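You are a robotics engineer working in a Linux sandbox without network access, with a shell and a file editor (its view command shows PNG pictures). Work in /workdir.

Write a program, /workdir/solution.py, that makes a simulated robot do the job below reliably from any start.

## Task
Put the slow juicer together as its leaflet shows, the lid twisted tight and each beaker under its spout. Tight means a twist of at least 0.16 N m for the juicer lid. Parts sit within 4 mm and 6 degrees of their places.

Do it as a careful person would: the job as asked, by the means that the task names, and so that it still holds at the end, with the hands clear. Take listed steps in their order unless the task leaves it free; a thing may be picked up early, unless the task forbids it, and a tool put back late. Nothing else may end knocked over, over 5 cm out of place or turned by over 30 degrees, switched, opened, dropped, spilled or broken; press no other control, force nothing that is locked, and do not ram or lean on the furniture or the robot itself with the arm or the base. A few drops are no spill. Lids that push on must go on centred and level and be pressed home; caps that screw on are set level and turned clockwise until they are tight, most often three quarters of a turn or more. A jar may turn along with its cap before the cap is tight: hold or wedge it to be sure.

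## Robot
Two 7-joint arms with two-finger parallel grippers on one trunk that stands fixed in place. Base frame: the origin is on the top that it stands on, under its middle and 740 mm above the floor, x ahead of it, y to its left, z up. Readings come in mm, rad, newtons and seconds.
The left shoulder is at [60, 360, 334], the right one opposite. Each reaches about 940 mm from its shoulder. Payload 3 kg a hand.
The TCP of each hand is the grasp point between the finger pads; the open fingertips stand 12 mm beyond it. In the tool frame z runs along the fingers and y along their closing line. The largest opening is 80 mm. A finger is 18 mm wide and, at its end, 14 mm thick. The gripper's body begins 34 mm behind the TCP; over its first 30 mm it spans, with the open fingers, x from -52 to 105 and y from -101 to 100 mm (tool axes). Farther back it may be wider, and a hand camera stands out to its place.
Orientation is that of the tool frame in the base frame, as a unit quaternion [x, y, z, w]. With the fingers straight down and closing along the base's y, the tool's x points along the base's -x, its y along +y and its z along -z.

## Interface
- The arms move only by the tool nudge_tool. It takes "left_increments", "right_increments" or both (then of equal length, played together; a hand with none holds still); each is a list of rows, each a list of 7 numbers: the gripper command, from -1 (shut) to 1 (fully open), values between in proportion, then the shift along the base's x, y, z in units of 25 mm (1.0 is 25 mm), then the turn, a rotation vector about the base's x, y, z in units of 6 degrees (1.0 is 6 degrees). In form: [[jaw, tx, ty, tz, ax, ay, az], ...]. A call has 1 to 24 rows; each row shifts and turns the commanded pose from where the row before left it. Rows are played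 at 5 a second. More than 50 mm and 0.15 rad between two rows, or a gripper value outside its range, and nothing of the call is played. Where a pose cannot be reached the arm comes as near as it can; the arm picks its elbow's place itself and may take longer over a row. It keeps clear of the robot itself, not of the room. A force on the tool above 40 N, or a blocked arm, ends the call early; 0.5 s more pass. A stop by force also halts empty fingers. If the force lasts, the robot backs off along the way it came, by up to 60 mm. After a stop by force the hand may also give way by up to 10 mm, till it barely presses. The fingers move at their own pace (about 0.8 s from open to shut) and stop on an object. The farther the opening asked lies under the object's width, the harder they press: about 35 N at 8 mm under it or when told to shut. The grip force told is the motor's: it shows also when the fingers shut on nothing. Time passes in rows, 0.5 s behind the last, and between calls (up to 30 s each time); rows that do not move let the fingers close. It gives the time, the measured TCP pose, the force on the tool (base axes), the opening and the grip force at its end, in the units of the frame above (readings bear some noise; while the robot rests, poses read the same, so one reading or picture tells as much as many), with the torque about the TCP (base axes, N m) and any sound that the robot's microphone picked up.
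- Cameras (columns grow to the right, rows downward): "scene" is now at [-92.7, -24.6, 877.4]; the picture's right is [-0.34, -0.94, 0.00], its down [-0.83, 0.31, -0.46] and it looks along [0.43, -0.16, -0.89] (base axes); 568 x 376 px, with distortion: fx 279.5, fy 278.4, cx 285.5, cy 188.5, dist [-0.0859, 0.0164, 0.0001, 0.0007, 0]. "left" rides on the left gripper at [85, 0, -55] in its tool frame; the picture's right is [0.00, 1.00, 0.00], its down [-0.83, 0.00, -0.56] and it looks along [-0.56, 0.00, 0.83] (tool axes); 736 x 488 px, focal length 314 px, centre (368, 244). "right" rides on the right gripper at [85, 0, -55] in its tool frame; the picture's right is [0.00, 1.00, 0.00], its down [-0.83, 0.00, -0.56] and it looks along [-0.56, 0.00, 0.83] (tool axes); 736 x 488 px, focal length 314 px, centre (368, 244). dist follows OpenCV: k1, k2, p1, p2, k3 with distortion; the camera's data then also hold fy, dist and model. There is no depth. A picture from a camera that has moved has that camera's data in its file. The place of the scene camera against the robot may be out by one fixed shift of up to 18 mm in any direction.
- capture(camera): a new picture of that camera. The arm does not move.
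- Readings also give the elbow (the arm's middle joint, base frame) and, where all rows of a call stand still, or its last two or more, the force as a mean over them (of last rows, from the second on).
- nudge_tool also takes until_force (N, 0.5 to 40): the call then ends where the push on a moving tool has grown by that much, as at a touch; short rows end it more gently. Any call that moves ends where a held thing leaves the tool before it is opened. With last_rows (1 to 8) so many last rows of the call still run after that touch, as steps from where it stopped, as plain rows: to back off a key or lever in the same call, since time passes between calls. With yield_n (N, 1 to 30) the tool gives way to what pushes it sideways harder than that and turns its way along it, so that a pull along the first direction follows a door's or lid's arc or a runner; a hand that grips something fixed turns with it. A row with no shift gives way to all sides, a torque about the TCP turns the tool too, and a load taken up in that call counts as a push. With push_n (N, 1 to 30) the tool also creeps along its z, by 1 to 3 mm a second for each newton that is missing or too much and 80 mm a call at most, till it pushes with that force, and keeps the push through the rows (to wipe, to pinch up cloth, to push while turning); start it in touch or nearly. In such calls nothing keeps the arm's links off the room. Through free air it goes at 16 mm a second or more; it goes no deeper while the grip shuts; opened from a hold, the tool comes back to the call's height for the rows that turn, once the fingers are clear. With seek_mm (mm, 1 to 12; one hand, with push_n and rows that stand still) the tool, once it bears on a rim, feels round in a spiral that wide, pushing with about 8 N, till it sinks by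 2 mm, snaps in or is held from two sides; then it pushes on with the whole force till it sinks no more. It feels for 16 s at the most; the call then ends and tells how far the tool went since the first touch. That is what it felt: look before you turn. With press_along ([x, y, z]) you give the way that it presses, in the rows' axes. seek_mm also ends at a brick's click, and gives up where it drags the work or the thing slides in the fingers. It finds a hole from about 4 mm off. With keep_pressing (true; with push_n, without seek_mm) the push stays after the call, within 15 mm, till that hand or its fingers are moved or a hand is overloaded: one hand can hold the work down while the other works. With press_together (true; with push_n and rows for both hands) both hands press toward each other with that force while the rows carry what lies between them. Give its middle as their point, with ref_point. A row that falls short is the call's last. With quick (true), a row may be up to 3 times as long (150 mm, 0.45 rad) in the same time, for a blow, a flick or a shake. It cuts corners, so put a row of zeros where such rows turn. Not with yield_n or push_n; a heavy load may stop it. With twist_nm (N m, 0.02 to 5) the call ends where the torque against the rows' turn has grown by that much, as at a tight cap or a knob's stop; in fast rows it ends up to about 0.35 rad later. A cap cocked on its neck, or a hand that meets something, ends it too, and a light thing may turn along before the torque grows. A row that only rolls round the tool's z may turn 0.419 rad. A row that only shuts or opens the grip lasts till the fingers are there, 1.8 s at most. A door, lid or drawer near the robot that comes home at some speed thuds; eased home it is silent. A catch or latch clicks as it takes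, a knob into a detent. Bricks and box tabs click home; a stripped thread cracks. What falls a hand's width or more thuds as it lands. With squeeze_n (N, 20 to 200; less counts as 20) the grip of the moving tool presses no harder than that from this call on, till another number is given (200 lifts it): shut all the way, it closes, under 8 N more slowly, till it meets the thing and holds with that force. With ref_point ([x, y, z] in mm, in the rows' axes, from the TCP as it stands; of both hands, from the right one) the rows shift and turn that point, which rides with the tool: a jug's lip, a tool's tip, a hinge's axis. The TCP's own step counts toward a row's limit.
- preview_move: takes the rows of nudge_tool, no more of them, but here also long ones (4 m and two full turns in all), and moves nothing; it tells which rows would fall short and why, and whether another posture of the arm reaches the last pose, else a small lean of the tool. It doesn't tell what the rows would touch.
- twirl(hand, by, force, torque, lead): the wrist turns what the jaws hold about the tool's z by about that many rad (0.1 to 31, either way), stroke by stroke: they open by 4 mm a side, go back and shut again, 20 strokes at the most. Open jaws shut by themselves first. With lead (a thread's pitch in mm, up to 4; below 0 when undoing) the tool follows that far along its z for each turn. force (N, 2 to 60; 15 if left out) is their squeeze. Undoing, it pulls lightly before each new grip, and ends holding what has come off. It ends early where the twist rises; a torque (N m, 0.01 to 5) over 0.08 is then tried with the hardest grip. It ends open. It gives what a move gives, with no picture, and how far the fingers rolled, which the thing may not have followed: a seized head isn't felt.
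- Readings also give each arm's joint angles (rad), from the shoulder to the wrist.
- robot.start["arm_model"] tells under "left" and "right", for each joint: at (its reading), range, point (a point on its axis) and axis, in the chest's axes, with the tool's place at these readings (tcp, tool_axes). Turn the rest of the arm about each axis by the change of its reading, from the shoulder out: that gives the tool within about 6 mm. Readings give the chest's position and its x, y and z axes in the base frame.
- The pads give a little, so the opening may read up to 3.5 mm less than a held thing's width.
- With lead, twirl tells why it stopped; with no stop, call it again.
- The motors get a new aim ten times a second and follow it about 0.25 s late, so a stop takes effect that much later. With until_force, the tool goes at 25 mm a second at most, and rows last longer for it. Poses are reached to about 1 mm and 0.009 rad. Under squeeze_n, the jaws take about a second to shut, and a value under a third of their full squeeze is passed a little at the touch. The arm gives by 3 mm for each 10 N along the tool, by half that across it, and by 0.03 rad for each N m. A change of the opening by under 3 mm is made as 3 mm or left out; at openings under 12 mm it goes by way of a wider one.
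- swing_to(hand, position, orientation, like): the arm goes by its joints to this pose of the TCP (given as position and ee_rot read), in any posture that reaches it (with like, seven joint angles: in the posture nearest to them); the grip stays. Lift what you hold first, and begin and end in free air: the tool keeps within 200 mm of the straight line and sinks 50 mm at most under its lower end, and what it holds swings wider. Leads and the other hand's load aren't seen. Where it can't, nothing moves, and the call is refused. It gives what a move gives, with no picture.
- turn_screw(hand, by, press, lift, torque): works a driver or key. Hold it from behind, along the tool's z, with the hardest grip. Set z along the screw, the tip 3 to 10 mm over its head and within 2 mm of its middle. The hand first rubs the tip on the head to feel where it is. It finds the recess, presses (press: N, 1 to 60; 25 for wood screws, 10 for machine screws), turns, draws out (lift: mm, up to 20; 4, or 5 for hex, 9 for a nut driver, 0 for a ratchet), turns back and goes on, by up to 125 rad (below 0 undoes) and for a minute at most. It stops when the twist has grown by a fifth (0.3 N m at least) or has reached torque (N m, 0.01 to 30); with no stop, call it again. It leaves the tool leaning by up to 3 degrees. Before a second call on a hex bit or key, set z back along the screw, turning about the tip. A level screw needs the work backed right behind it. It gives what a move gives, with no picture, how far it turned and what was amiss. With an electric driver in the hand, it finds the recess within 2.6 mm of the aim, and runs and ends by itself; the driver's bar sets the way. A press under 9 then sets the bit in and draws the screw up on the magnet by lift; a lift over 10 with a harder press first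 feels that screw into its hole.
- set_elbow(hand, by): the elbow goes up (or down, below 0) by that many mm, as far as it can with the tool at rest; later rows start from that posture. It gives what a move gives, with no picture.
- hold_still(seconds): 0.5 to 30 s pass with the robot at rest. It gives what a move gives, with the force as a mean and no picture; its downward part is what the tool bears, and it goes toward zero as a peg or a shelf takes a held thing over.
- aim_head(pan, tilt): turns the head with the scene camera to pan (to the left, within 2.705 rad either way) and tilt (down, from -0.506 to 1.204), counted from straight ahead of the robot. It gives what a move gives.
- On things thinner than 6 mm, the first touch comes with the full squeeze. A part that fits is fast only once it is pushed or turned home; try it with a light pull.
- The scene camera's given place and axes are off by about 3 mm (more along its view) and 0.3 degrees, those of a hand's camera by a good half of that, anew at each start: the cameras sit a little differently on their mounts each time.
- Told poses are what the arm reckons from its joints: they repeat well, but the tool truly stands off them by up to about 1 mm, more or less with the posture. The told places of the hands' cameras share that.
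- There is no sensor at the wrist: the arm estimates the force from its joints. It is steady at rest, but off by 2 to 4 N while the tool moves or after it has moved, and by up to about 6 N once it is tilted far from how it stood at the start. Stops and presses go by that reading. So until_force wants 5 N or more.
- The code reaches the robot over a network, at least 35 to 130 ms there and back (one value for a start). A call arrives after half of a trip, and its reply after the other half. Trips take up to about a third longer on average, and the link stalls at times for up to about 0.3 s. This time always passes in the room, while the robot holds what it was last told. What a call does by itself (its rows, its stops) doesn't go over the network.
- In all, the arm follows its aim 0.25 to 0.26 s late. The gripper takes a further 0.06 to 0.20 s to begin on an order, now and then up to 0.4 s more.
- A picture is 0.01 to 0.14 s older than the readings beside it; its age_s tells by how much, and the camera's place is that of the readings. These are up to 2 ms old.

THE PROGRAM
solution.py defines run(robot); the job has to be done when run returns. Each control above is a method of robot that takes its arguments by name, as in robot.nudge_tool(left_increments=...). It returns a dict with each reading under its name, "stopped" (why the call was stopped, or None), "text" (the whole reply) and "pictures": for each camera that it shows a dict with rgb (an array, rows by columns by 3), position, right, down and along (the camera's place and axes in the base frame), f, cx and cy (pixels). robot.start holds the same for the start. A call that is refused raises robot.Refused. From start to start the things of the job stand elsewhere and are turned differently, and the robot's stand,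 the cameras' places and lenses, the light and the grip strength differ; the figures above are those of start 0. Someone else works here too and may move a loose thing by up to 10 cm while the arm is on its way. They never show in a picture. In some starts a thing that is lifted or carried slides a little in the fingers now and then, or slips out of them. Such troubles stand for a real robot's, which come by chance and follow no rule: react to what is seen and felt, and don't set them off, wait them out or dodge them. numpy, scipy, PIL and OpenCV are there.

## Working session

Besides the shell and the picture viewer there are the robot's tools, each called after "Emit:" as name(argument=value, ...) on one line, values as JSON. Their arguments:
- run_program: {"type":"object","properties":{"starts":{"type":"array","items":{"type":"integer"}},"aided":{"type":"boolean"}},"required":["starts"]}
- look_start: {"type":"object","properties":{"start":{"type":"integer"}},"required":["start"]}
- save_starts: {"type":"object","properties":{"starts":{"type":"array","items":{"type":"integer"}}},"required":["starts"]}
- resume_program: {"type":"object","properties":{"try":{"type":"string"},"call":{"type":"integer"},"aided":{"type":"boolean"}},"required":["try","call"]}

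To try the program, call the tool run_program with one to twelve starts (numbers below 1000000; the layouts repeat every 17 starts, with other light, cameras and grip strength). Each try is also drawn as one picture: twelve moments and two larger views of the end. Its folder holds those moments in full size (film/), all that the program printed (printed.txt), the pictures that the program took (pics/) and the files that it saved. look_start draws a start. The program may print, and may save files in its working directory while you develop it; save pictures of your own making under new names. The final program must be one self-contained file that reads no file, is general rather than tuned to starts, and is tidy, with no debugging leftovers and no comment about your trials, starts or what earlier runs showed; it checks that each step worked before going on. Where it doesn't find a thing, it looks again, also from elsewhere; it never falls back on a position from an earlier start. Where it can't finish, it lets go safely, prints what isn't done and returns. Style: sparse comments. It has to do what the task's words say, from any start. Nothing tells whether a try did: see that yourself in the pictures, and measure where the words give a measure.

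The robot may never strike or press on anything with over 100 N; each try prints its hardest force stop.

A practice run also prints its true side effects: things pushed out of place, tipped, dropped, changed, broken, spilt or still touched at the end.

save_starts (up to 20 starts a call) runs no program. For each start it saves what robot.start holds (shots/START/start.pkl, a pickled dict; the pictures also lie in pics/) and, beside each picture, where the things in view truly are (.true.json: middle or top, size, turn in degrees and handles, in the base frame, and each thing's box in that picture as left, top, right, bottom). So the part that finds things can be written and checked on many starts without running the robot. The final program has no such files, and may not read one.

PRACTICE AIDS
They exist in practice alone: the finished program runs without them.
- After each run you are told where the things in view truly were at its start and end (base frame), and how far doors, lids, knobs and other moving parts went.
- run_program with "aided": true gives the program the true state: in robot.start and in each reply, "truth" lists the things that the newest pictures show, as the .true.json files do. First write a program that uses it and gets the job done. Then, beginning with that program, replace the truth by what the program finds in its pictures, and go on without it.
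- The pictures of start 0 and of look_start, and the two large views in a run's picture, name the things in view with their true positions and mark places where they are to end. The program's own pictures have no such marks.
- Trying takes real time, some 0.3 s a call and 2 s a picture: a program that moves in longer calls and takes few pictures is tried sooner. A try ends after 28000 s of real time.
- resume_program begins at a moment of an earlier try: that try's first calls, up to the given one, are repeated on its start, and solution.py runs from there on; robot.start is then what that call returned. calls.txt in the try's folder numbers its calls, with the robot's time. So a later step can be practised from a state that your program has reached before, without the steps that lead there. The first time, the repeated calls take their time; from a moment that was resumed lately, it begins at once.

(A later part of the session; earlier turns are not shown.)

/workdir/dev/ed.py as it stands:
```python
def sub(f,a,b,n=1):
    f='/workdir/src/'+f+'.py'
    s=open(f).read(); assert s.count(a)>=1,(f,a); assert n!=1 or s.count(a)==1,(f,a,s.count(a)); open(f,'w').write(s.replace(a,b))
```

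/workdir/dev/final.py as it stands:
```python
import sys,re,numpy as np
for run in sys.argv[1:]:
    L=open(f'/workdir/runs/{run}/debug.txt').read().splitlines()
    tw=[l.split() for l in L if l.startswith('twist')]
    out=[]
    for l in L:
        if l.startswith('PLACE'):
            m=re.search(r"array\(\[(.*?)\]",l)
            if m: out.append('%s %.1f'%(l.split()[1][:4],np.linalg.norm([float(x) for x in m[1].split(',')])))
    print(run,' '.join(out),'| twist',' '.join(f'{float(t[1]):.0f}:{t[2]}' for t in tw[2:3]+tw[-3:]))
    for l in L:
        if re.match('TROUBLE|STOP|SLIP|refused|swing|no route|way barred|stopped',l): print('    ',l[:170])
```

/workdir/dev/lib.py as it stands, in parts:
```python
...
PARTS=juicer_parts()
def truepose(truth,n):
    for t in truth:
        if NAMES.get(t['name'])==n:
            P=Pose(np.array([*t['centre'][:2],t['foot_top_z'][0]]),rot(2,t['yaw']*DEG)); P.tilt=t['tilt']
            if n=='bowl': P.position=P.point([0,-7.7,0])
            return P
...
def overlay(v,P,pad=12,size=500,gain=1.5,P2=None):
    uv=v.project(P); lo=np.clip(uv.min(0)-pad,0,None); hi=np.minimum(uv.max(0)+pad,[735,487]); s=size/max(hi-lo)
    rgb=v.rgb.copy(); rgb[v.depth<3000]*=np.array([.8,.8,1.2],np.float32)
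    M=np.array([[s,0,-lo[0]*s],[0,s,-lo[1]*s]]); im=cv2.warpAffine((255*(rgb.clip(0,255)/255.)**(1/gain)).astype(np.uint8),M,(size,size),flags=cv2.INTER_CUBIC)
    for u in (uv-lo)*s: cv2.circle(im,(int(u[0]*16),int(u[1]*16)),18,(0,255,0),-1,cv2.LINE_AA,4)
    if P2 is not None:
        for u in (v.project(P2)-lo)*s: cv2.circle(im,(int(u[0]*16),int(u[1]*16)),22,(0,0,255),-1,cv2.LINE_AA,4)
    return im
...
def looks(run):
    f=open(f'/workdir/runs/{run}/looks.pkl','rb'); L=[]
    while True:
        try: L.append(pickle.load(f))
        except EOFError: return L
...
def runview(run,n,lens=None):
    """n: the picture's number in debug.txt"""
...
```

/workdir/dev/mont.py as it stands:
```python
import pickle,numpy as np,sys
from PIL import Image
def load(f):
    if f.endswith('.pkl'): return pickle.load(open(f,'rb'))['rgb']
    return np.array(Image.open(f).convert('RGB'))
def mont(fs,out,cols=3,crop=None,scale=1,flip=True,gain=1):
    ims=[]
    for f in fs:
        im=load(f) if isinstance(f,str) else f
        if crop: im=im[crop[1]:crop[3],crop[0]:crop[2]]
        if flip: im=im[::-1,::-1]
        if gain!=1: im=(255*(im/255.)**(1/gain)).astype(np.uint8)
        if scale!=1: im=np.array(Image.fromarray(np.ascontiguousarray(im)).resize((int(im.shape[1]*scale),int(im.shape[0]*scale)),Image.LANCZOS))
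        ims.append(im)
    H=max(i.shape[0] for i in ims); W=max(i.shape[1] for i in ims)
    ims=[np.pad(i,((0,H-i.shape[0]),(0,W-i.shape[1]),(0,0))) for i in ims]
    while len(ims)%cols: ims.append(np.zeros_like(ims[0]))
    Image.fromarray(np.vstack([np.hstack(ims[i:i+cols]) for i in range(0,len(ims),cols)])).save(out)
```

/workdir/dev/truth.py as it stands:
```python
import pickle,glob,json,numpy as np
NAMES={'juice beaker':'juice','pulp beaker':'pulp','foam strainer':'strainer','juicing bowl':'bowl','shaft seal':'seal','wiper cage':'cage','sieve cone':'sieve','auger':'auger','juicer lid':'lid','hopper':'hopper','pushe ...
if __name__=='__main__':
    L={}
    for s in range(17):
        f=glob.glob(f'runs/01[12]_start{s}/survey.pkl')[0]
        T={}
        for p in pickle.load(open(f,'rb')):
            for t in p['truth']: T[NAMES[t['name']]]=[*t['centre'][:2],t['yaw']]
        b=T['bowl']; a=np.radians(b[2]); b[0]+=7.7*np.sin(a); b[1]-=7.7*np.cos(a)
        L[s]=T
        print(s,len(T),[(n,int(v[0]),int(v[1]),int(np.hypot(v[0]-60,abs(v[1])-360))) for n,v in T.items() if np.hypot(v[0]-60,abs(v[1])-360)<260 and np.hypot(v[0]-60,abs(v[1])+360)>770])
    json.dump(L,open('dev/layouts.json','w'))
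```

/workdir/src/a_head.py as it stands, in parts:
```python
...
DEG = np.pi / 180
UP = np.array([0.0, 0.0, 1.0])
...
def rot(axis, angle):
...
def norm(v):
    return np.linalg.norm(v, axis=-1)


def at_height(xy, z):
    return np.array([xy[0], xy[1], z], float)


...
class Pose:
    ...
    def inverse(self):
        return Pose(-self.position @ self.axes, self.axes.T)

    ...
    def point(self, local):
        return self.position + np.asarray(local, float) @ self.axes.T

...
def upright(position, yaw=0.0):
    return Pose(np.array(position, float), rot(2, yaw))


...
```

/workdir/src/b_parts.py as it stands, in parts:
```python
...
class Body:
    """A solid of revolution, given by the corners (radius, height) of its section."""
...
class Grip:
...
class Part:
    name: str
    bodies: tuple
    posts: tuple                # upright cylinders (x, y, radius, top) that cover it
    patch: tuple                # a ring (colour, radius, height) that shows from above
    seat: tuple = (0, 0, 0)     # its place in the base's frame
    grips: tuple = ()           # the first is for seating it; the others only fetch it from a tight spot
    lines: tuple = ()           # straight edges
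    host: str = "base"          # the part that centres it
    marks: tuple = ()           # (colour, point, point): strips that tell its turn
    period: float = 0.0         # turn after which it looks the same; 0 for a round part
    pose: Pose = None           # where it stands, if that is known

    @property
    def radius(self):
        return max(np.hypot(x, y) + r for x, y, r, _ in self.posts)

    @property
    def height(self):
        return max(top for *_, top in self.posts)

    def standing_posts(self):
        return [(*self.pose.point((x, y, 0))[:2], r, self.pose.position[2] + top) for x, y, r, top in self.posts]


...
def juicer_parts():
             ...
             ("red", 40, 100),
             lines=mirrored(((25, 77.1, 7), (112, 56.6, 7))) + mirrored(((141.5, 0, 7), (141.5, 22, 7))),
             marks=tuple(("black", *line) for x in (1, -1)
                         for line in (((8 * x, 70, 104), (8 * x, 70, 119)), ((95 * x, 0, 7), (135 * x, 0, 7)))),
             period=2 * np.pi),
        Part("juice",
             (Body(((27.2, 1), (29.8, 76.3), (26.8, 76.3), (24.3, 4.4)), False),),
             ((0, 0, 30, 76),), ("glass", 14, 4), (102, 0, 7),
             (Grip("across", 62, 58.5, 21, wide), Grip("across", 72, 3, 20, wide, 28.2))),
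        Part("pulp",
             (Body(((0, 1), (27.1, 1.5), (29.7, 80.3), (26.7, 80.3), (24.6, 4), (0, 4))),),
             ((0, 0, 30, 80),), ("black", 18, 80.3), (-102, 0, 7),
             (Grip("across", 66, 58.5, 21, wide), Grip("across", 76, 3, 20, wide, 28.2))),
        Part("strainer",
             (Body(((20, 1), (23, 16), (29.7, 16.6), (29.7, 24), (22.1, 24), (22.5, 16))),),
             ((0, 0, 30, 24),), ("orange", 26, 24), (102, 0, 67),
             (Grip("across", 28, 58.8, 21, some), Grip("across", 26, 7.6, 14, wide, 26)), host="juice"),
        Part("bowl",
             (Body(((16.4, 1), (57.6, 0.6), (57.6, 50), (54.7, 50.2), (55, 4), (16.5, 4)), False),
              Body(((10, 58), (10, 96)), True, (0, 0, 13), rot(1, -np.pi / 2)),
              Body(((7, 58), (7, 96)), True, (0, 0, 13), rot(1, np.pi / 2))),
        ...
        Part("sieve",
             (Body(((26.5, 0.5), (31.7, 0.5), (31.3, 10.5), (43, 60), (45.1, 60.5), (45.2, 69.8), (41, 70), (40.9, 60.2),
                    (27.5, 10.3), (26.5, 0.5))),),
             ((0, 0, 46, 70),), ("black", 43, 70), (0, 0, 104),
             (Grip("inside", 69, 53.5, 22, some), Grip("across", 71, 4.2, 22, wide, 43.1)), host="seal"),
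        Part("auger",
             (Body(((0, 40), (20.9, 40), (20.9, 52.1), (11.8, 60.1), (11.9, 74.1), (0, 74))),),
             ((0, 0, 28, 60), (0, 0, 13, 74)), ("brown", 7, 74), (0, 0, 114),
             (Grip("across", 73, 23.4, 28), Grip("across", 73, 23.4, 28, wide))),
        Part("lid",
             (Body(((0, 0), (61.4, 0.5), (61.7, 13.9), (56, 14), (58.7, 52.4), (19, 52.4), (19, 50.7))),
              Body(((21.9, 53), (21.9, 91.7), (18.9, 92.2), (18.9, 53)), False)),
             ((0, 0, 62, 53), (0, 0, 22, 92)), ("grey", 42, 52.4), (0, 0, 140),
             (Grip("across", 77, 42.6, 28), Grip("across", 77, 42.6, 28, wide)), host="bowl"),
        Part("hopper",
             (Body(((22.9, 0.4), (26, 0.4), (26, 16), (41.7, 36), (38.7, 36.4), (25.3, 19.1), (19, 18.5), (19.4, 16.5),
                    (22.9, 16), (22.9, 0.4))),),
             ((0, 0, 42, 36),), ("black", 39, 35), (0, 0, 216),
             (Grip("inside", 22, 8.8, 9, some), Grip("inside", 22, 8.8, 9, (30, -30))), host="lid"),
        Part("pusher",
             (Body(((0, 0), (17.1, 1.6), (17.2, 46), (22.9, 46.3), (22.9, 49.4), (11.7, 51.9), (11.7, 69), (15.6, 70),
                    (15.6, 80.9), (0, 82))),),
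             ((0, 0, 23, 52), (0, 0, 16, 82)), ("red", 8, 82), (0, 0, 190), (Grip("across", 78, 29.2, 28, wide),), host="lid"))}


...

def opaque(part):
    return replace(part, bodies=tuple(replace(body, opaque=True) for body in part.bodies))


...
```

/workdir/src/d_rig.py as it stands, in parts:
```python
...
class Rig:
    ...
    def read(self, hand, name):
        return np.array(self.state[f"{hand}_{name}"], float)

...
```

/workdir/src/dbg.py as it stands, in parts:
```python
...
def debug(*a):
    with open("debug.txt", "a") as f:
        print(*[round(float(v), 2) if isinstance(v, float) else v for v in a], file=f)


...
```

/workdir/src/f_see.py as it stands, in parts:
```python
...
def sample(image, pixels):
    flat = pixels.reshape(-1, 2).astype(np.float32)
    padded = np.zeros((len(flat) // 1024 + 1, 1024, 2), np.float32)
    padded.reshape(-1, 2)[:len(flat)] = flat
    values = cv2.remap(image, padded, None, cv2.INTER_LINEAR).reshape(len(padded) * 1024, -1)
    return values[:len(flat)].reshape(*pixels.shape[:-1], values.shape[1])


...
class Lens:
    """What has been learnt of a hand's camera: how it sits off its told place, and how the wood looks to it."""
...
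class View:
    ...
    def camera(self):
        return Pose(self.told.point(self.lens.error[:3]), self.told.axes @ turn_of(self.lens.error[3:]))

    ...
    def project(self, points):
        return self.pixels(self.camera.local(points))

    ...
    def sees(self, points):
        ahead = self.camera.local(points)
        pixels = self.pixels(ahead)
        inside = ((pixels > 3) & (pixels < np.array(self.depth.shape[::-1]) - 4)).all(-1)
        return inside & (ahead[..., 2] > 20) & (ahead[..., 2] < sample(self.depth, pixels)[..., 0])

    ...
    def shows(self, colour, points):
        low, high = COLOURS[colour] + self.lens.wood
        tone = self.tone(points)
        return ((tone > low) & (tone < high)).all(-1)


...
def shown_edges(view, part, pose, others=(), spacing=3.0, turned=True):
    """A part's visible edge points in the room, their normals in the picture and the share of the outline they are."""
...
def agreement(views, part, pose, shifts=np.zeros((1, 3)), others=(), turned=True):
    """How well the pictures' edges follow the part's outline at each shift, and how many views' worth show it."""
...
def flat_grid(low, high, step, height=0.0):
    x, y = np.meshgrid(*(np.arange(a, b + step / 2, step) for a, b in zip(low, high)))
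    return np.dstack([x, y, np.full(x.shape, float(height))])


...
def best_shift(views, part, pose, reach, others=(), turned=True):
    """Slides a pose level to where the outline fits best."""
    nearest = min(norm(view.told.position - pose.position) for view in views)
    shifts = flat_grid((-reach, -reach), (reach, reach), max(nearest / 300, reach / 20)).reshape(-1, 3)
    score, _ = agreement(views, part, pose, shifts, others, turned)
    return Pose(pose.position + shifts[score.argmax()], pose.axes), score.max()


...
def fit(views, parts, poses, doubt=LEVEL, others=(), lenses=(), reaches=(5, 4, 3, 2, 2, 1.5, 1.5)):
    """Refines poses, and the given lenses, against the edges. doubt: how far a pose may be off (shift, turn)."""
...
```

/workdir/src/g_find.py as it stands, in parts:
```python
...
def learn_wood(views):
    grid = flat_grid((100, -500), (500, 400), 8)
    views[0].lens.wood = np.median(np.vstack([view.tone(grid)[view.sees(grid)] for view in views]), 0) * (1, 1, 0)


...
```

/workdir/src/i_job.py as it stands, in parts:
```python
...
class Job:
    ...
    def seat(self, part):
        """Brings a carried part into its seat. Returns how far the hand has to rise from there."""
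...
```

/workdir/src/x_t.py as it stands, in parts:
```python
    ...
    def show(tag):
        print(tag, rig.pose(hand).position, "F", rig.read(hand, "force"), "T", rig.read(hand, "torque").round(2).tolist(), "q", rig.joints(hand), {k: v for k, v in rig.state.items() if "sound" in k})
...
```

View /workdir/runs/042_start16/film.png

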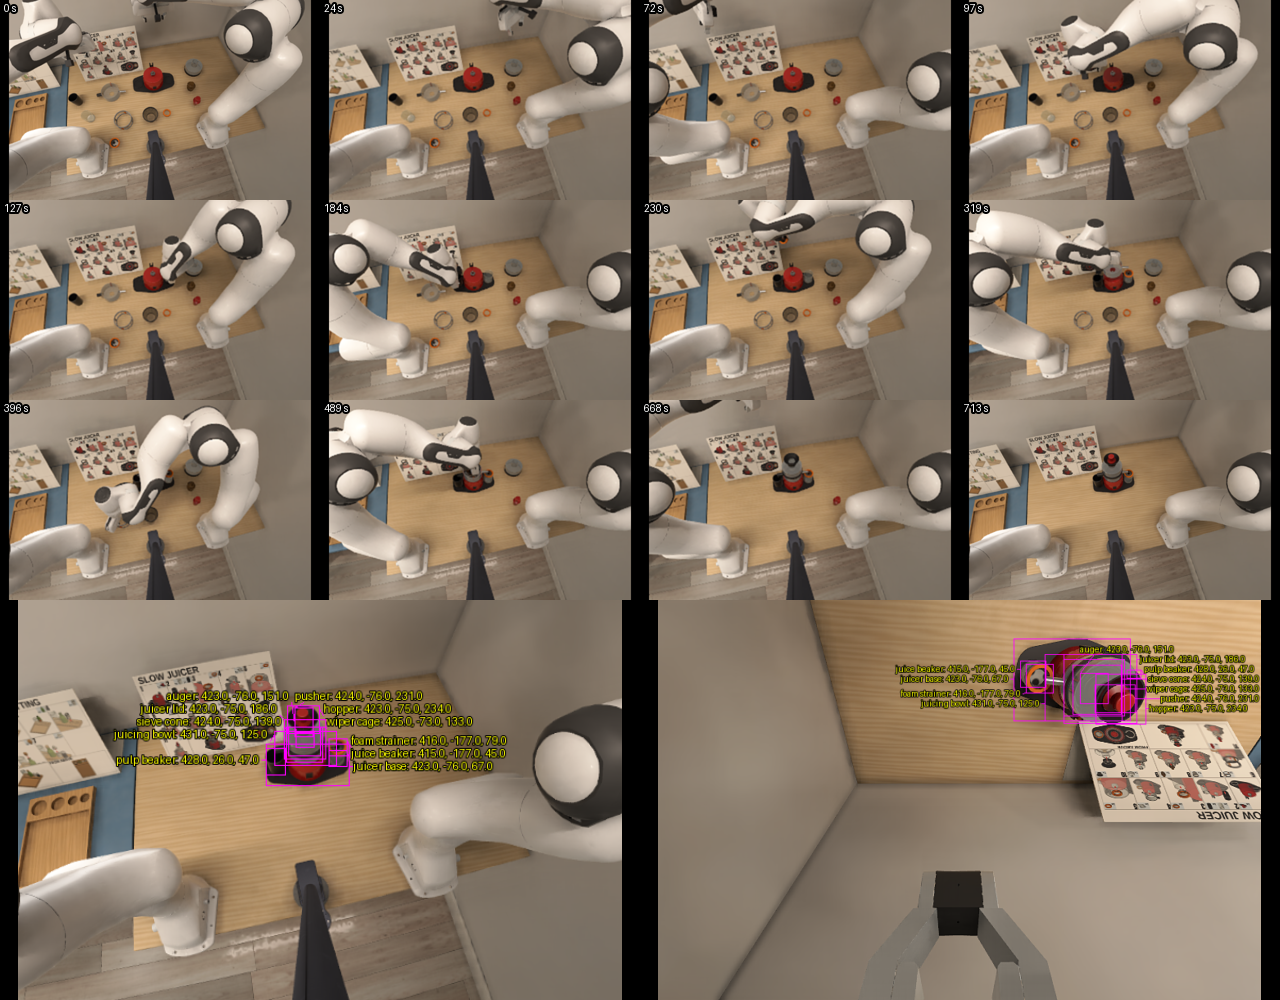

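```bash
cd /workdir && python dev/final.py 042_start16; grep -n "PLACE\|lowered" runs/042_start16/debug.txt; cat dev/lib.py; python - <<'E'
import pickle
f=open('/workdir/runs/042_start16/looks.pkl','rb')
n=0
try:
    while 1:
        d=pickle.load(f); n+=1
        if n==1: print(d['truth'])
except EOFError: print(n)
E
```

```text
042_start16  | twist 60:0.34 196:0.64 204:0.52 212:0.88
     TROUBLE pulp it has been moved
33:lowered juice [ 0.9  1.  -0.3] [ 0.2 -1.4  1.1] True
36:PLACE juice [-0.5 -0.3 -0. ] 0.0 0.0 off None
52:lowered pulp [-0.5 -1.2  5.4] [0.4 1.  0.2] True
53:lowered pulp [0.5 1.1 1.3] [-1.2  0.8 -0.3] True
56:PLACE pulp [-0.9 -0.2  0. ] 0.0 0.0 off None
75:lowered strainer [ 0.2 -0.1 -0.6] [-0.7  0.3  4.2] False
78:PLACE strainer [-0.3 -0.  -0. ] 0.0 0.0 off None
89:lowered bowl [ 1.   1.  -0.1] [-1.1  4.2 -0.5] True
92:PLACE bowl [-1.8  1.  -0. ] 0.0 -0.74 off None
103:lowered seal [ 0.4  0.6 -0. ] [1.3 0.8 1.7] True
106:PLACE seal [-1.7  0.8  0. ] 0.0 0.0 off None
117:lowered cage [ 0.8  0.6 -0.4] [ 0.  -0.9  2. ] True
120:PLACE cage [-1.5  1.4 -0. ] 0.0 0.01 off None
131:lowered sieve [ 0.2 -1.  -0.1] [2.3 0.4 3.7] False
134:PLACE sieve [ 0.1  0.7 -0. ] 0.0 0.0 off None
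145:lowered auger [ 1.2 -0.8 13.5] [-0.5  0.9  0.8] True
146:lowered auger [ 0.6 -1.2 14. ] [ 2.   1.1 -0.3] True
147:lowered auger [ 0.3 -0.4 13. ] [ 0.2 -0.2  0. ] True
148:lowered auger [ 0.2 -0.2  0.6] [1.2 0.9 1.1] True
149:lowered auger [ 0.3 -0.2  0.5] [ 0.2  0.6 -0.8] True
150:lowered auger [ 0.3 -0.3  2.7] [ 0.9  1.6 -4.5] True
151:lowered auger [ 0.8 -0.3  0.7] [0.2 0.8 0.9] True
154:PLACE auger [-1.2  1.2  0. ] 0.0 0.0 off None
165:lowered lid [ 0.3  0.8 10. ] [-0.3  0.7 -0.2] True
166:lowered lid [-0.4  0.6  4.2] [-1.5 -1.3  1.5] True
185:PLACE lid [-1.4  0.1 -0. ] 0.0 0.0 tight None
196:lowered hopper [-0.4 -0.2 15.1] [-1.2 -0.5  2.6] True
197:lowered hopper [-0.9  2.  15. ] [-0.3 -0.7  1.4] True
198:lowered hopper [-0.5 -1.6 15.2] [-0.2 -0.5  1.4] True
199:lowered hopper [ 2.1  0.4 15.1] [ 0.4 -0.1  1.3] True
200:lowered hopper [-1.1  0.4 14.8] [-1.2 -0.3  1.6] True
205:lowered hopper [ 0.8 -0.4 15.6] [-0.8  0.4  2.2] True
206:lowered hopper [-0.1  0.8  5.6] [-1.6 -0.2  2.1] True
209:PLACE hopper [-0.5 -0.3 -0. ] 0.0 0.0 tight None
220:lowered pusher [ 0.8  0.7 -0.4] [ 1.8  0.6 -0.4] True
223:PLACE pusher [-1.2  0.8  0. ] 0.0 0.0 tight None
import sys,json,time,pickle,glob,os
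os.environ['OMP_NUM_THREADS']='1'
for _n in 'a_head dbg b_parts c_kin d_rig e_plan f_see g_find'.split(): exec(compile(open(f'/workdir/src/{_n}.py').read(),_n,'exec'))
sys.path.insert(0,'/workdir/dev')
from truth import NAMES
from mont import mont
PARTS=juicer_parts()
def truepose(truth,n):
    for t in truth:
        if NAMES.get(t['name'])==n:
            P=Pose(np.array([*t['centre'][:2],t['foot_top_z'][0]]),rot(2,t['yaw']*DEG)); P.tilt=t['tilt']
            if n=='bowl': P.position=P.point([0,-7.7,0])
            return P
def mkview(p,lens=None):
    h=p['hand']; st=p['state']; sph=[MAST]
    for hh in HANDS:
        q=np.array(st.get(f'{hh}_joint angles',PARKED)); c,r=link_spheres(hh,q[None]); k=LINKS[:,0]<(5 if hh==h else 9); sph.append(np.c_[c[0],r][k])
    v=View(p,lens or Lens(wood=np.array([.2,.3,0])),st[f'{h}_opening'],np.vstack(sph)); v.truth=p['truth']; v.hand=h; return v
def overlay(v,P,pad=12,size=500,gain=1.5,P2=None):
    uv=v.project(P); lo=np.clip(uv.min(0)-pad,0,None); hi=np.minimum(uv.max(0)+pad,[735,487]); s=size/max(hi-lo)
    rgb=v.rgb.copy(); rgb[v.depth<3000]*=np.array([.8,.8,1.2],np.float32)
    M=np.array([[s,0,-lo[0]*s],[0,s,-lo[1]*s]]); im=cv2.warpAffine((255*(rgb.clip(0,255)/255.)**(1/gain)).astype(np.uint8),M,(size,size),flags=cv2.INTER_CUBIC)
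    for u in (uv-lo)*s: cv2.circle(im,(int(u[0]*16),int(u[1]*16)),18,(0,255,0),-1,cv2.LINE_AA,4)
    if P2 is not None:
        for u in (v.project(P2)-lo)*s: cv2.circle(im,(int(u[0]*16),int(u[1]*16)),22,(0,0,255),-1,cv2.LINE_AA,4)
    return im
def survey(s):
    return pickle.load(open(glob.glob(f'/workdir/runs/01[12]_start{s}/survey.pkl')[0],'rb'))[1:]
LAY=json.load(open('/workdir/dev/layouts.json'))

def surveyviews(s):
    lenses={h:Lens() for h in HANDS}
    vs=[mkview(p,lenses[p['hand']]) for p in survey(s)]
    G=flat_grid((100,-520),(500,400),8)
    for h in HANDS:
        lenses[h].wood=np.median(np.vstack([v.tone(G)[v.sees(G)] for v in vs if v.hand==h]),0)*(1,1,0)
    T={}
    for v in vs:
        for n in PARTS:
            P=truepose(v.truth,n)
            if P is not None: T[n]=P
    return vs,lenses,T

def looks(run):
    f=open(f'/workdir/runs/{run}/looks.pkl','rb'); L=[]
    while True:
        try: L.append(pickle.load(f))
        except EOFError: return L
def picfiles(run):
    return [f for f in sorted(glob.glob(f"/workdir/runs/{run}/pics/*.png"),key=lambda f:int(os.path.basename(f).split("_")[0])) if not os.path.basename(f).startswith('000')]
def runview(run,n,lens=None):
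    """n: the picture's number in debug.txt"""
    from PIL import Image
    L=looks(run)[n-1]; f=picfiles(run)[n-1]; j=json.load(open(f[:-4]+'.json'))
    j=j.get('camera',j); j['rgb']=np.array(Image.open(f).convert('RGB')); h=L['hand']; st=L['state']; o=other_hand(h)
    sph=np.vstack([MAST,arm_spheres(h,np.array(st[f'{h}_joint angles']))[:np.sum(LINKS[:,0]<5)],arm_spheres(o,np.array(st[f'{o}_joint angles']))])
    v=View(j,lens or Lens(wood=np.array([.2,.3,0])),st[f'{h}_opening'],sph); v.hand=h; v.raw=j['rgb']; v.state=st
    v.tool=Pose(np.array(st[f'{h}_position']),Rotation.from_quat(st[f'{h}_ee_rot']).as_matrix()); v.truth=L.get('truth'); v.file=f
    return v
None
105
```

```bash
cd /workdir && cat > dev/drift.py <<'E'
exec(open('/workdir/dev/lib.py').read())
for run in sys.argv[1:]:
    L=looks(run); T={}; hist={}
    for i,l in enumerate(L):
        if not l['truth']: continue
        for n in PARTS:
            P=truepose(l['truth'],n)
            if P is not None: T[n]=P
        if 'base' not in T: continue
        for n in ('bowl','seal','cage','sieve','lid'):
            if n in T and abs(T[n].position[2]-PARTS[n].seat[2])<1.6:
                e=(T['base'].inverse@T[n]).position-PARTS[n].seat
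                e=tuple(np.round(e[:2],1))
                if norm(e)<10 and (n not in hist or hist[n][-1][1]!=e): hist.setdefault(n,[]).append((i+1,e))
    print(run,' | '.join(n+' '+' '.join(f'{i}:{norm(e):.1f}' for i,e in h[-4:]) for n,h in hist.items()))
E
python dev/drift.py $(cd runs; ls -d 039* 041* 038*)
```

```text
038_start0 bowl 52:1.6 101:1.1 | seal 68:1.4 101:1.0 | cage 75:1.0 101:1.0 | sieve 82:2.2 101:1.0 | lid 101:1.0
038_start1 bowl 51:0.7 58:0.9 91:2.0 | seal 58:1.4 | cage 70:1.4 91:2.2 | sieve 77:1.4 91:2.2 | lid 91:2.2
038_start3 bowl 56:0.8 100:1.0 107:1.7 | seal 63:1.0 100:0.0 | cage 70:0.0 100:1.4 107:1.0 | sieve 77:1.0 100:0.0 | lid 100:1.0 107:1.4
038_start5 bowl 51:1.7 62:1.5 90:0.9 97:1.5 | seal 62:1.0 97:1.4 | cage 69:2.3 90:2.0 97:2.2 | sieve 76:1.4 97:1.4 | lid 90:1.0 97:1.0
038_start6 bowl 78:0.7
038_start7 bowl 46:0.5 | seal 53:0.0
039_start11 bowl 46:1.2
039_start12 bowl 46:0.4 53:1.4 86:1.7 | seal 53:1.0 67:0.0 86:1.0 | cage 60:0.0 86:1.0 | sieve 67:1.4 86:2.2 | lid 86:1.4
039_start13 bowl 51:1.4 58:0.4 91:1.6 | seal 58:1.0 91:1.0 | cage 65:1.0 91:3.1 | sieve 77:1.0 91:1.0 | lid 91:1.4
039_start14 bowl 53:0.3 81:1.6 88:1.0 90:1.6 | seal 53:1.4 81:1.0 90:0.0 | cage 60:0.0 81:1.4 90:1.0 | sieve 67:1.0 88:2.0 90:1.4 | lid 81:1.4 88:1.0 90:1.4
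039_start15 bowl 46:2.2 83:1.5 | seal 53:0.0 83:1.4 | cage 62:1.4 83:2.2 | sieve 69:1.0 83:1.0 | lid 83:1.4
039_start16 bowl 134:0.9 136:0.8 156:1.7 160:1.7 | seal 127:0.0 134:1.4 156:1.0 160:1.0 | cage 134:2.0 136:2.2 156:3.1 160:2.2 | sieve 127:1.4 134:1.4 136:1.0 138:2.3
039_start3 bowl 56:0.5 96:1.0 103:1.7 | seal 63:0.0 103:1.0 | cage 70:1.0 96:1.4 103:2.2 | sieve 77:0.0 96:1.4 | lid 96:1.0 103:1.4
039_start6 bowl 46:0.4 91:1.4 | seal 58:0.0 91:1.0 | cage 65:1.0 91:2.0 | sieve 72:1.0 91:2.0 | lid 91:1.4 98:1.0
039_start7 bowl 46:0.8 53:1.1 89:1.7 96:0.8 | seal 53:1.0 | cage 60:0.0 89:1.0 96:1.0 | sieve 75:1.0 96:2.0 | lid 89:1.4
039_start8 bowl 46:1.0 53:0.3 86:1.3 | seal 53:1.0 67:1.0 86:1.0 | cage 60:1.0 86:1.0 | sieve 67:1.0 86:1.0 | lid 86:1.0
041_start11 bowl 48:0.4 | seal 59:1.0 | cage 66:1.0 | sieve 73:0.0
041_start16 bowl 51:0.5 | seal 58:1.0 | cage 65:1.4 | sieve 72:0.0
041_start20 bowl 59:1.4 | seal 66:1.4 | cage 73:1.4 | sieve 80:1.0
041_start21 bowl 46:0.6 | seal 62:0.0 | cage 69:1.4 83:1.0 | sieve 76:1.0
041_start22 bowl 53:1.6 60:0.8 67:1.6 | seal 60:0.0 | cage 67:2.2 | sieve 74:1.0
041_start23 bowl 46:0.7 | seal 60:0.0 | cage 67:0.0 | sieve 74:1.0
041_start24 bowl 46:0.8 53:1.1 | seal 53:1.0 | cage 62:0.0 | sieve 74:1.0
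041_start26 bowl 46:1.3 53:0.3 | seal 53:1.0 | cage 60:0.0 | sieve 67:1.0
041_start27 bowl 46:0.7 | seal 53:0.0 67:1.0 | cage 60:2.2 | sieve 67:1.4
041_start28 bowl 48:1.1 | seal 60:1.0 | cage 67:1.0 | sieve 74:1.0
```

```bash
cd /workdir && cat dev/show.py dev/ov.py; grep -n "" runs/041_start26/debug.txt | sed -n '128,175p'
```

```text
import sys; sys.path.insert(0,'/workdir/dev')
from lib import *
from PIL import Image
run=sys.argv[1]; ns=[int(a) for a in sys.argv[2].split(',')]; box=[int(a) for a in sys.argv[3].split(',')] if len(sys.argv)>3 else [0,0,736,488]
F=picfiles(run); cols=int(sys.argv[4]) if len(sys.argv)>4 else 3; W=1500//cols; H=int(W*(box[3]-box[1])/(box[2]-box[0]))
ims=[]
for n in ns:
    im=np.array(Image.open(F[n-1]).convert('RGB').crop(box).resize((W,H),Image.BICUBIC)); cv2.putText(im,str(n),(5,22),0,.7,(255,255,0),2); ims.append(im)
while len(ims)%cols: ims.append(ims[0]*0)
Image.fromarray(np.vstack([np.hstack(ims[i:i+cols]) for i in range(0,len(ims),cols)])).save('/tmp/show.png')
import sys; sys.path.insert(0,'/workdir/dev')
from lib import *
from PIL import Image
# ov.py RUN name n1,n2.. : overlay the true pose of a part
run,name=sys.argv[1:3]; ns=[int(a) for a in sys.argv[3].split(',')]; size=int(sys.argv[4]) if len(sys.argv)>4 else 700
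ims=[]
for n in ns:
    v=runview(run,n); P=truepose(v.truth,name)
    pts,_,sh=shown_edges(v,PARTS[name],P,spacing=4)
    ims.append(overlay(v,pts,size=size))
Image.fromarray(np.hstack(ims)).save('/tmp/show.png')
128:TROUBLE auger it slipped out of the fingers
129:  88 found auger err [ 52.7 -32.2  11. ] tilt 83
130:PLAN auger left 0 0.0 1.24 [  0.   0. 140.] None 509.6
131:  89 spot auger err [ 52.7 -32.2  11. ] tilt 83 0.12
132:TROUBLE auger it is not where it was seen
133:  106 found auger err [ 52.4 -32.8  11. ] tilt 83
134:PLAN auger left 0 0.0 1.24 [  0.   0. 140.] None 631.4
135:  107 spot auger err [ 52.4 -32.8  11. ] tilt 83 0.09
136:TROUBLE auger it is not where it was seen
137:  124 found auger err [ 41.7 -32.7  11. ] tilt 83
138:PLAN auger left 0 0.0 1.25 [  0.   0. 140.] None 749.8
139:  125 spot auger err [ 41.7 -32.7  11. ] tilt 83 0.1
140:TROUBLE auger it is not where it was seen
141:  142 found auger err [ 41.6 -32.1  11. ] tilt 83
142:PLAN auger left 0 0.0 1.24 [  0.   0. 140.] None 863.7
143:  143 spot auger err [ 41.6 -32.1  11. ] tilt 83 0.09
144:TROUBLE auger it is not where it was seen
145:  160 found auger err [ 41.3 -32.4  11. ] tilt 83
146:PLAN auger left 0 0.0 1.24 [  0.   0. 140.] None 978.3
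147:  161 spot auger err [ 41.3 -32.4  11. ] tilt 83 0.13
148:TROUBLE auger it is not where it was seen
149:  178 found auger err [ 41.7 -32.1  11. ] tilt 83
```

```bash
cd /workdir && grep -n "" runs/041_start26/debug.txt | sed -n '118,128p'; python - <<'E'
exec(open('/workdir/dev/lib.py').read())
from PIL import Image
run='041_start26'; L=looks(run); ims=[]
for n in range(69,90):
    P=truepose(L[n-1]['truth'] or [],'auger')
    if P is None: continue
    v=runview(run,n); c=P.position+[0,0,25]
    if not v.sees(c[None])[0]: continue
    d=norm(v.camera.position-c); u=v.project(c); r=60*314/d
    if n==72: print([t for t in v.truth if t['name']=='auger'])
    M=np.array([[150/r,0,150-u[0]*150/r],[0,150/r,150-u[1]*150/r]])
    im=cv2.warpAffine(v.raw,M,(300,300),flags=cv2.INTER_CUBIC); cv2.putText(im,f'{n} {d:.0f}',(5,20),0,.6,(255,255,0),2); ims.append(im)
ims=ims[:10]
while len(ims)%5: ims.append(ims[0]*0)
Image.fromarray(np.vstack([np.hstack(ims[i:i+5]) for i in range(0,len(ims),5)])).save('/tmp/show.png')
E
```

```text
118:  67 stays base err [ 0.9  0.  -0. ] yaw 0.16 0.63 0.18 True
119:  67 seated sieve err [ 1.3  0.8 -0. ] 0.55
120:PLACE sieve [ 0.2  0.3 -0. ] 0.0 0.0 off ('truly', array([1., 0., 0.]), -15.0)
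121:PLAN auger left 1 -30.0 0.94 [  0.   0. 140.] [210. -24.   0.] 384.5
122:  68 spot auger err [ 1.7 -0.4 -0. ] 0.62
123:  69 spot auger err [ 1.5 -0.1 -0. ] 0.61
124:  70 stands auger err [ 1.2 -0.4 -0. ] 0.54
125:closed across 23.4 23.2
126:STOP nudge_tool {} [[-1.0, 0.0, 0.0, 0.36, 0.0, 0.0, 0.0]] stopped in row 5 (left hand): the held thing left the tool; the commanded pose is now the measured one 401.4
127:SLIP auger 0.8 0.1 [ 184.1 -275.9  139.8] ('truly', array([ 334., -115., -125.]), 142.0)
128:TROUBLE auger it slipped out of the fingers
[{'name': 'auger', 'centre': [257.0, -319.0, 26.0], 'size': [55.0, 54.0, 74.0], 'yaw': 52.0, 'tilt': 83, 'foot_top_z': [-16.0, 68.0]}]
```

View /tmp/show.png

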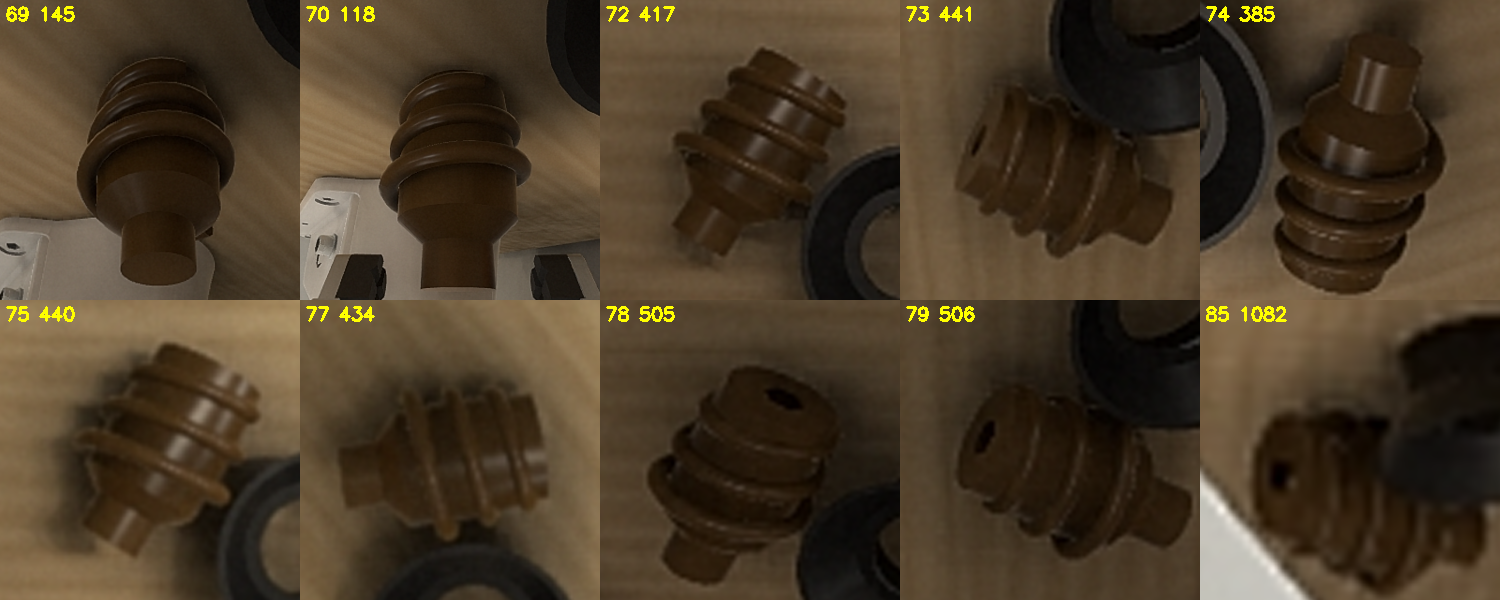

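```bash
cd /workdir && rm -rf /tmp/src_042 && cp -r src /tmp/src_042 && cat dev/ed.py && python - <<'E'
exec(open('/workdir/dev/ed.py').read())
sub('b_parts','''    period: float = 0.0         # turn after which it looks the same; 0 for a round part
    pose: Pose = None           # where it stands, if that is known
''','''    period: float = 0.0         # turn after which it looks the same; 0 for a round part
    resting: tuple = ()         # if it topples: its lean in degrees and the height of its foot's middle
    lying: Pose = None          # while it lies: how its own frame sits in the level one that the pose gives
    pose: Pose = None           # where it stands, if that is known
''')
sub('b_parts','''    def standing_posts(self):''','''    def assume(self, shape):
        self.bodies, self.posts, self.period, self.lying = shape.bodies, shape.posts, shape.period, shape.lying

    def standing_posts(self):''')
sub('b_parts','''Grip("across", 72, 3, 20, wide, 28.2))),''','''Grip("across", 72, 3, 20, wide, 28.2)), resting=(88, 27.2)),''')
sub('b_parts','''Grip("across", 76, 3, 20, wide, 28.2))),''','''Grip("across", 76, 3, 20, wide, 28.2)), resting=(88, 27.1)),''')
sub('b_parts','''Grip("across", 73, 23.4, 28, wide))),''','''Grip("across", 73, 23.4, 28, wide)), resting=(83, 21.5)),''')
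sub('b_parts','''(0, 0, 190), (Grip("across", 78, 29.2, 28, wide),), host="lid"))}''','''(0, 0, 190),
             (Grip("across", 78, 29.2, 28, wide),), host="lid", resting=(82.6, 16.8)))}''')
sub('b_parts','''def opaque(part):''','''def toppled(part):
    """A part on its side, its top toward +x."""
    lean, height = part.resting
    axes = rot(1, lean * DEG)
    lying = Pose(at_height(-part.height / 2 * axes[:, 2], height), axes)
    middles = lying.point(np.outer((0.25, 0.5, 0.75), part.height * UP))
    return replace(part, bodies=tuple(replace(body, origin=lying.position, axes=axes) for body in part.bodies),
                   posts=tuple((x, 0, part.radius + 2, z + part.radius) for x, _, z in middles), period=2 * np.pi, lying=lying)


def opaque(part):''')
E
cat > /tmp/t1.py <<'E'
exec(open('/workdir/dev/lib.py').read())
from PIL import Image
run='041_start26'; A=PARTS['auger']
hop=PARTS['hopper']; vs=[runview(run,n) for n in (72,73,74,75,77,78)]
hop.pose=truepose(vs[0].truth,'hopper')
for r0 in (None,15,16,17,18,19):
    B=A if r0 is None else replace(A,bodies=(Body(((0,0),(r0,0),(20.9,52.1),(11.8,60.1),(11.9,74.1),(0,74))),))
    T=toppled(B); t=time.time()
    res=[best_shift(vs,T,upright((257,-319,0),y*DEG),10,[hop]) for y in range(0,360,10)]
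    sc=np.array([r[1] for r in res]); p=res[sc.argmax()][0]
    p,=fit(vs,[T],[p],others=[hop])
    print(r0,np.round(sc*100).astype(int),p.position,p.yaw/DEG,agreement(vs,T,p,others=[hop]),time.time()-t)
    if r0==17: Image.fromarray(np.hstack([overlay(v,shown_edges(v,T,p,[hop],2.5)[0],size=300) for v in vs[:5]])).save('/tmp/show.png')
E
python /tmp/t1.py
```

```text
def sub(f,a,b,n=1):
    f='/workdir/src/'+f+'.py'
    s=open(f).read(); assert s.count(a)>=1,(f,a); assert n!=1 or s.count(a)==1,(f,a,s.count(a)); open(f,'w').write(s.replace(a,b))
None [13  8  7  7  6  6 11  4  3  5  7  8 10 12 12 14 13 13 12 12  8  7  5  6  4  4  5  6  9 11 13 11 20 21 16 12] [ 257.4 -320.4   -0. ] -32.34016691323699 (array([0.2]), np.float64(6.0)) 0.3369791507720947
15 [11 10  9  9  9  8 11 10  6 10 10 10 10 11 11 11  9  9 11 10  9  9  9 12 10 11  8 10 12 11 10 11 15 18 12 10] [ 256.3 -321.6   -0. ] -29.656473754187964 (array([0.2]), np.float64(6.0)) 0.36165714263916016
16 [11 10 10 10  9  8 10 10  6 10  9 10 10 11 11 11 10  9 10 10  8  9 10 11 10 11  9 10 11 11  9 10 15 19 12 11] [ 256.3 -321.5   -0. ] -29.626651614971273 (array([0.2]), np.float64(6.0)) 0.3652172088623047
17 [10 10  9 10 10  8 10  8  6  9 10 10 10 11 11 11 10 10 11 11  8  8  9 10 10 10  9  9 12 11 10 11 17 19 12 11] [ 256.3 -321.4   -0. ] -29.527856354238306 (array([0.2]), np.float64(6.0)) 0.34354734420776367
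18 [11 10  9 10 10  8 10  9  7  9  9 10 10 11 11 11 10 10 11 11  9  8 10 10 10 10 10 10 12 11 10 11 16 19 12 10] [ 257.4 -319.7    0. ] -32.379147929119064 (array([0.2]), np.float64(6.0)) 0.3446686267852783
19 [11 10 10 10 10  9 11  8  7  7 10 10 10 11 11 11  9 10 11 11  9  7 10 10 10 10 10 10 12 11 11 11 17 20 12 10] [ 257.5 -320.2    0. ] -32.3047372303674 (array([0.2]), np.float64(6.0)) 0.34796690940856934
```

View /tmp/show.png

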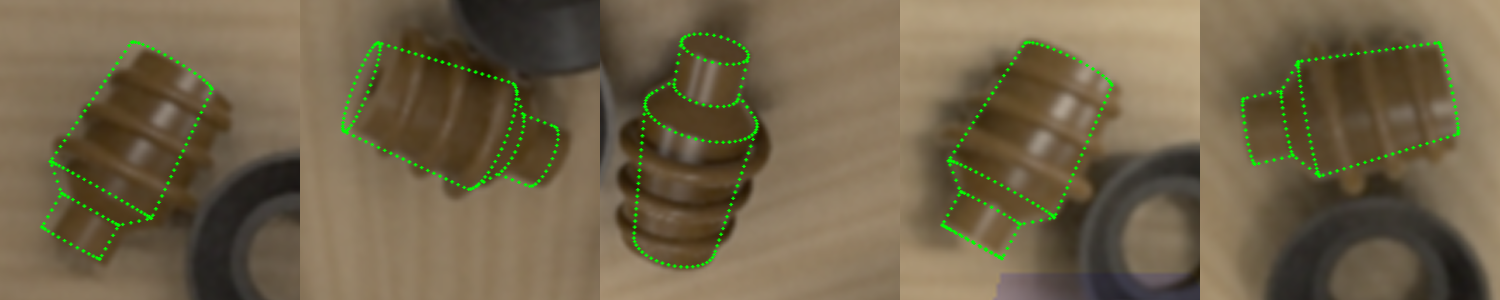

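```bash
cd /workdir && grep calibrated runs/041_start26/debug.txt; cat >> dev/lib.py <<'E'
def runlenses(run):
    import re
    out={}; L=looks(run)
    for l in open(f'/workdir/runs/{run}/debug.txt'):
        if ' calibrated ' in l:
            e=np.array(re.findall(r'\[([^\]]*)\]',l)[-1].split(),float)/(1,1,1,57.3,57.3,57.3)
            out[L[int(l.split()[0])-1]['hand']]=Lens(e)
    for h in out:
        learn_wood([runview(run,n+1,out[h]) for n in range(10) if L[n]['hand']==h])
    return {n+1:out[l['hand']] for n,l in enumerate(L)}
E
cat > /tmp/t1.py <<'E'
exec(open('/workdir/dev/lib.py').read())
from PIL import Image
run='041_start26'; A=PARTS['auger']; LS=runlenses(run)
hop=PARTS['hopper']; vs=[runview(run,n,LS[n]) for n in (72,73,74,75,77,78)]
hop.pose=truepose(vs[0].truth,'hopper')
for B in (A,replace(A,bodies=A.bodies+(Body(((0,0),(18.5,0),(18.5,3))),)),replace(A,bodies=(Body(((0,0),(18,0),(20.9,52.1),(11.8,60.1),(11.9,74.1),(0,74))),))):
    T=toppled(B); t=time.time()
    res=[best_shift(vs,T,upright((257,-319,0),y*DEG),10,[hop]) for y in range(0,360,10)]
    sc=np.array([r[1] for r in res]); p=res[sc.argmax()][0]
    p,=fit(vs,[T],[p],others=[hop])
    print(np.round(sc*100).astype(int),p.position,p.yaw/DEG,[round(agreement([v],T,p,others=[hop])[0][0],2) for v in vs],[round(best_shift([v],T,p,4,[hop])[1],2) for v in vs])
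G=flat_grid((177,-399),(337,-239),.8,25)
Image.fromarray(np.vstack([np.hstack([sample(v.rgb,v.project(G)).astype(np.uint8) for v in vs]),np.hstack([np.dstack([v.shows('brown',G),v.shows('wood',G),v.shows('black',G)]).astype(np.uint8)*255 for v in vs])])).save('/tmp/show.png')
E
python /tmp/t1.py
```

```text
  14 calibrated base err [1.1 0.4 0. ] yaw 0.04 4 [-1.1 -2.   1.6 -0.  -0.2  0. ]
  18 calibrated base err [0.5 0.6 0. ] yaw 0.06 4 [ 1.1  0.9 -1.3  0.   0.1  0.1]
[14  9  8  4  5  6 10  5  2  5  6  7 10 12 13 14 15 18 15 14 10  7  8  5  6  4  5  7  8 14 14 12 24 32 17 14] [ 258.3 -318.1    0. ] -33.461335945779915 [np.float64(0.3), np.float64(0.37), np.float64(0.29), np.float64(0.25), np.float64(0.4), np.float64(0.3)] [np.float64(0.32), np.float64(0.37), np.float64(0.36), np.float64(0.3), np.float64(0.39), np.float64(0.32)]
[15 14 13 10  9  7  9  7  5  5  7  7 10  9  8 11 11 14 11 13 12  7  9  8  8  8  6  5  5 10 10 14 18 25 16 15] [ 257.7 -318.6    0. ] -31.997266580083988 [np.float64(0.18), np.float64(0.34), np.float64(0.24), np.float64(0.2), np.float64(0.27), np.float64(0.29)] [np.float64(0.24), np.float64(0.35), np.float64(0.29), np.float64(0.23), np.float64(0.27), np.float64(0.31)]
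[14 12 11 10 10  7 10  9  8  8 10 12 11 12 13 16 12 16 12 12  9  8 11 11 14 10 11 10 10 13 15 15 20 30 14 14] [ 257.8 -318.8    0. ] -31.603612985738835 [np.float64(0.32), np.float64(0.38), np.float64(0.28), np.float64(0.19), np.float64(0.37), np.float64(0.33)] [np.float64(0.32), np.float64(0.39), np.float64(0.35), np.float64(0.28), np.float64(0.36), np.float64(0.33)]
```

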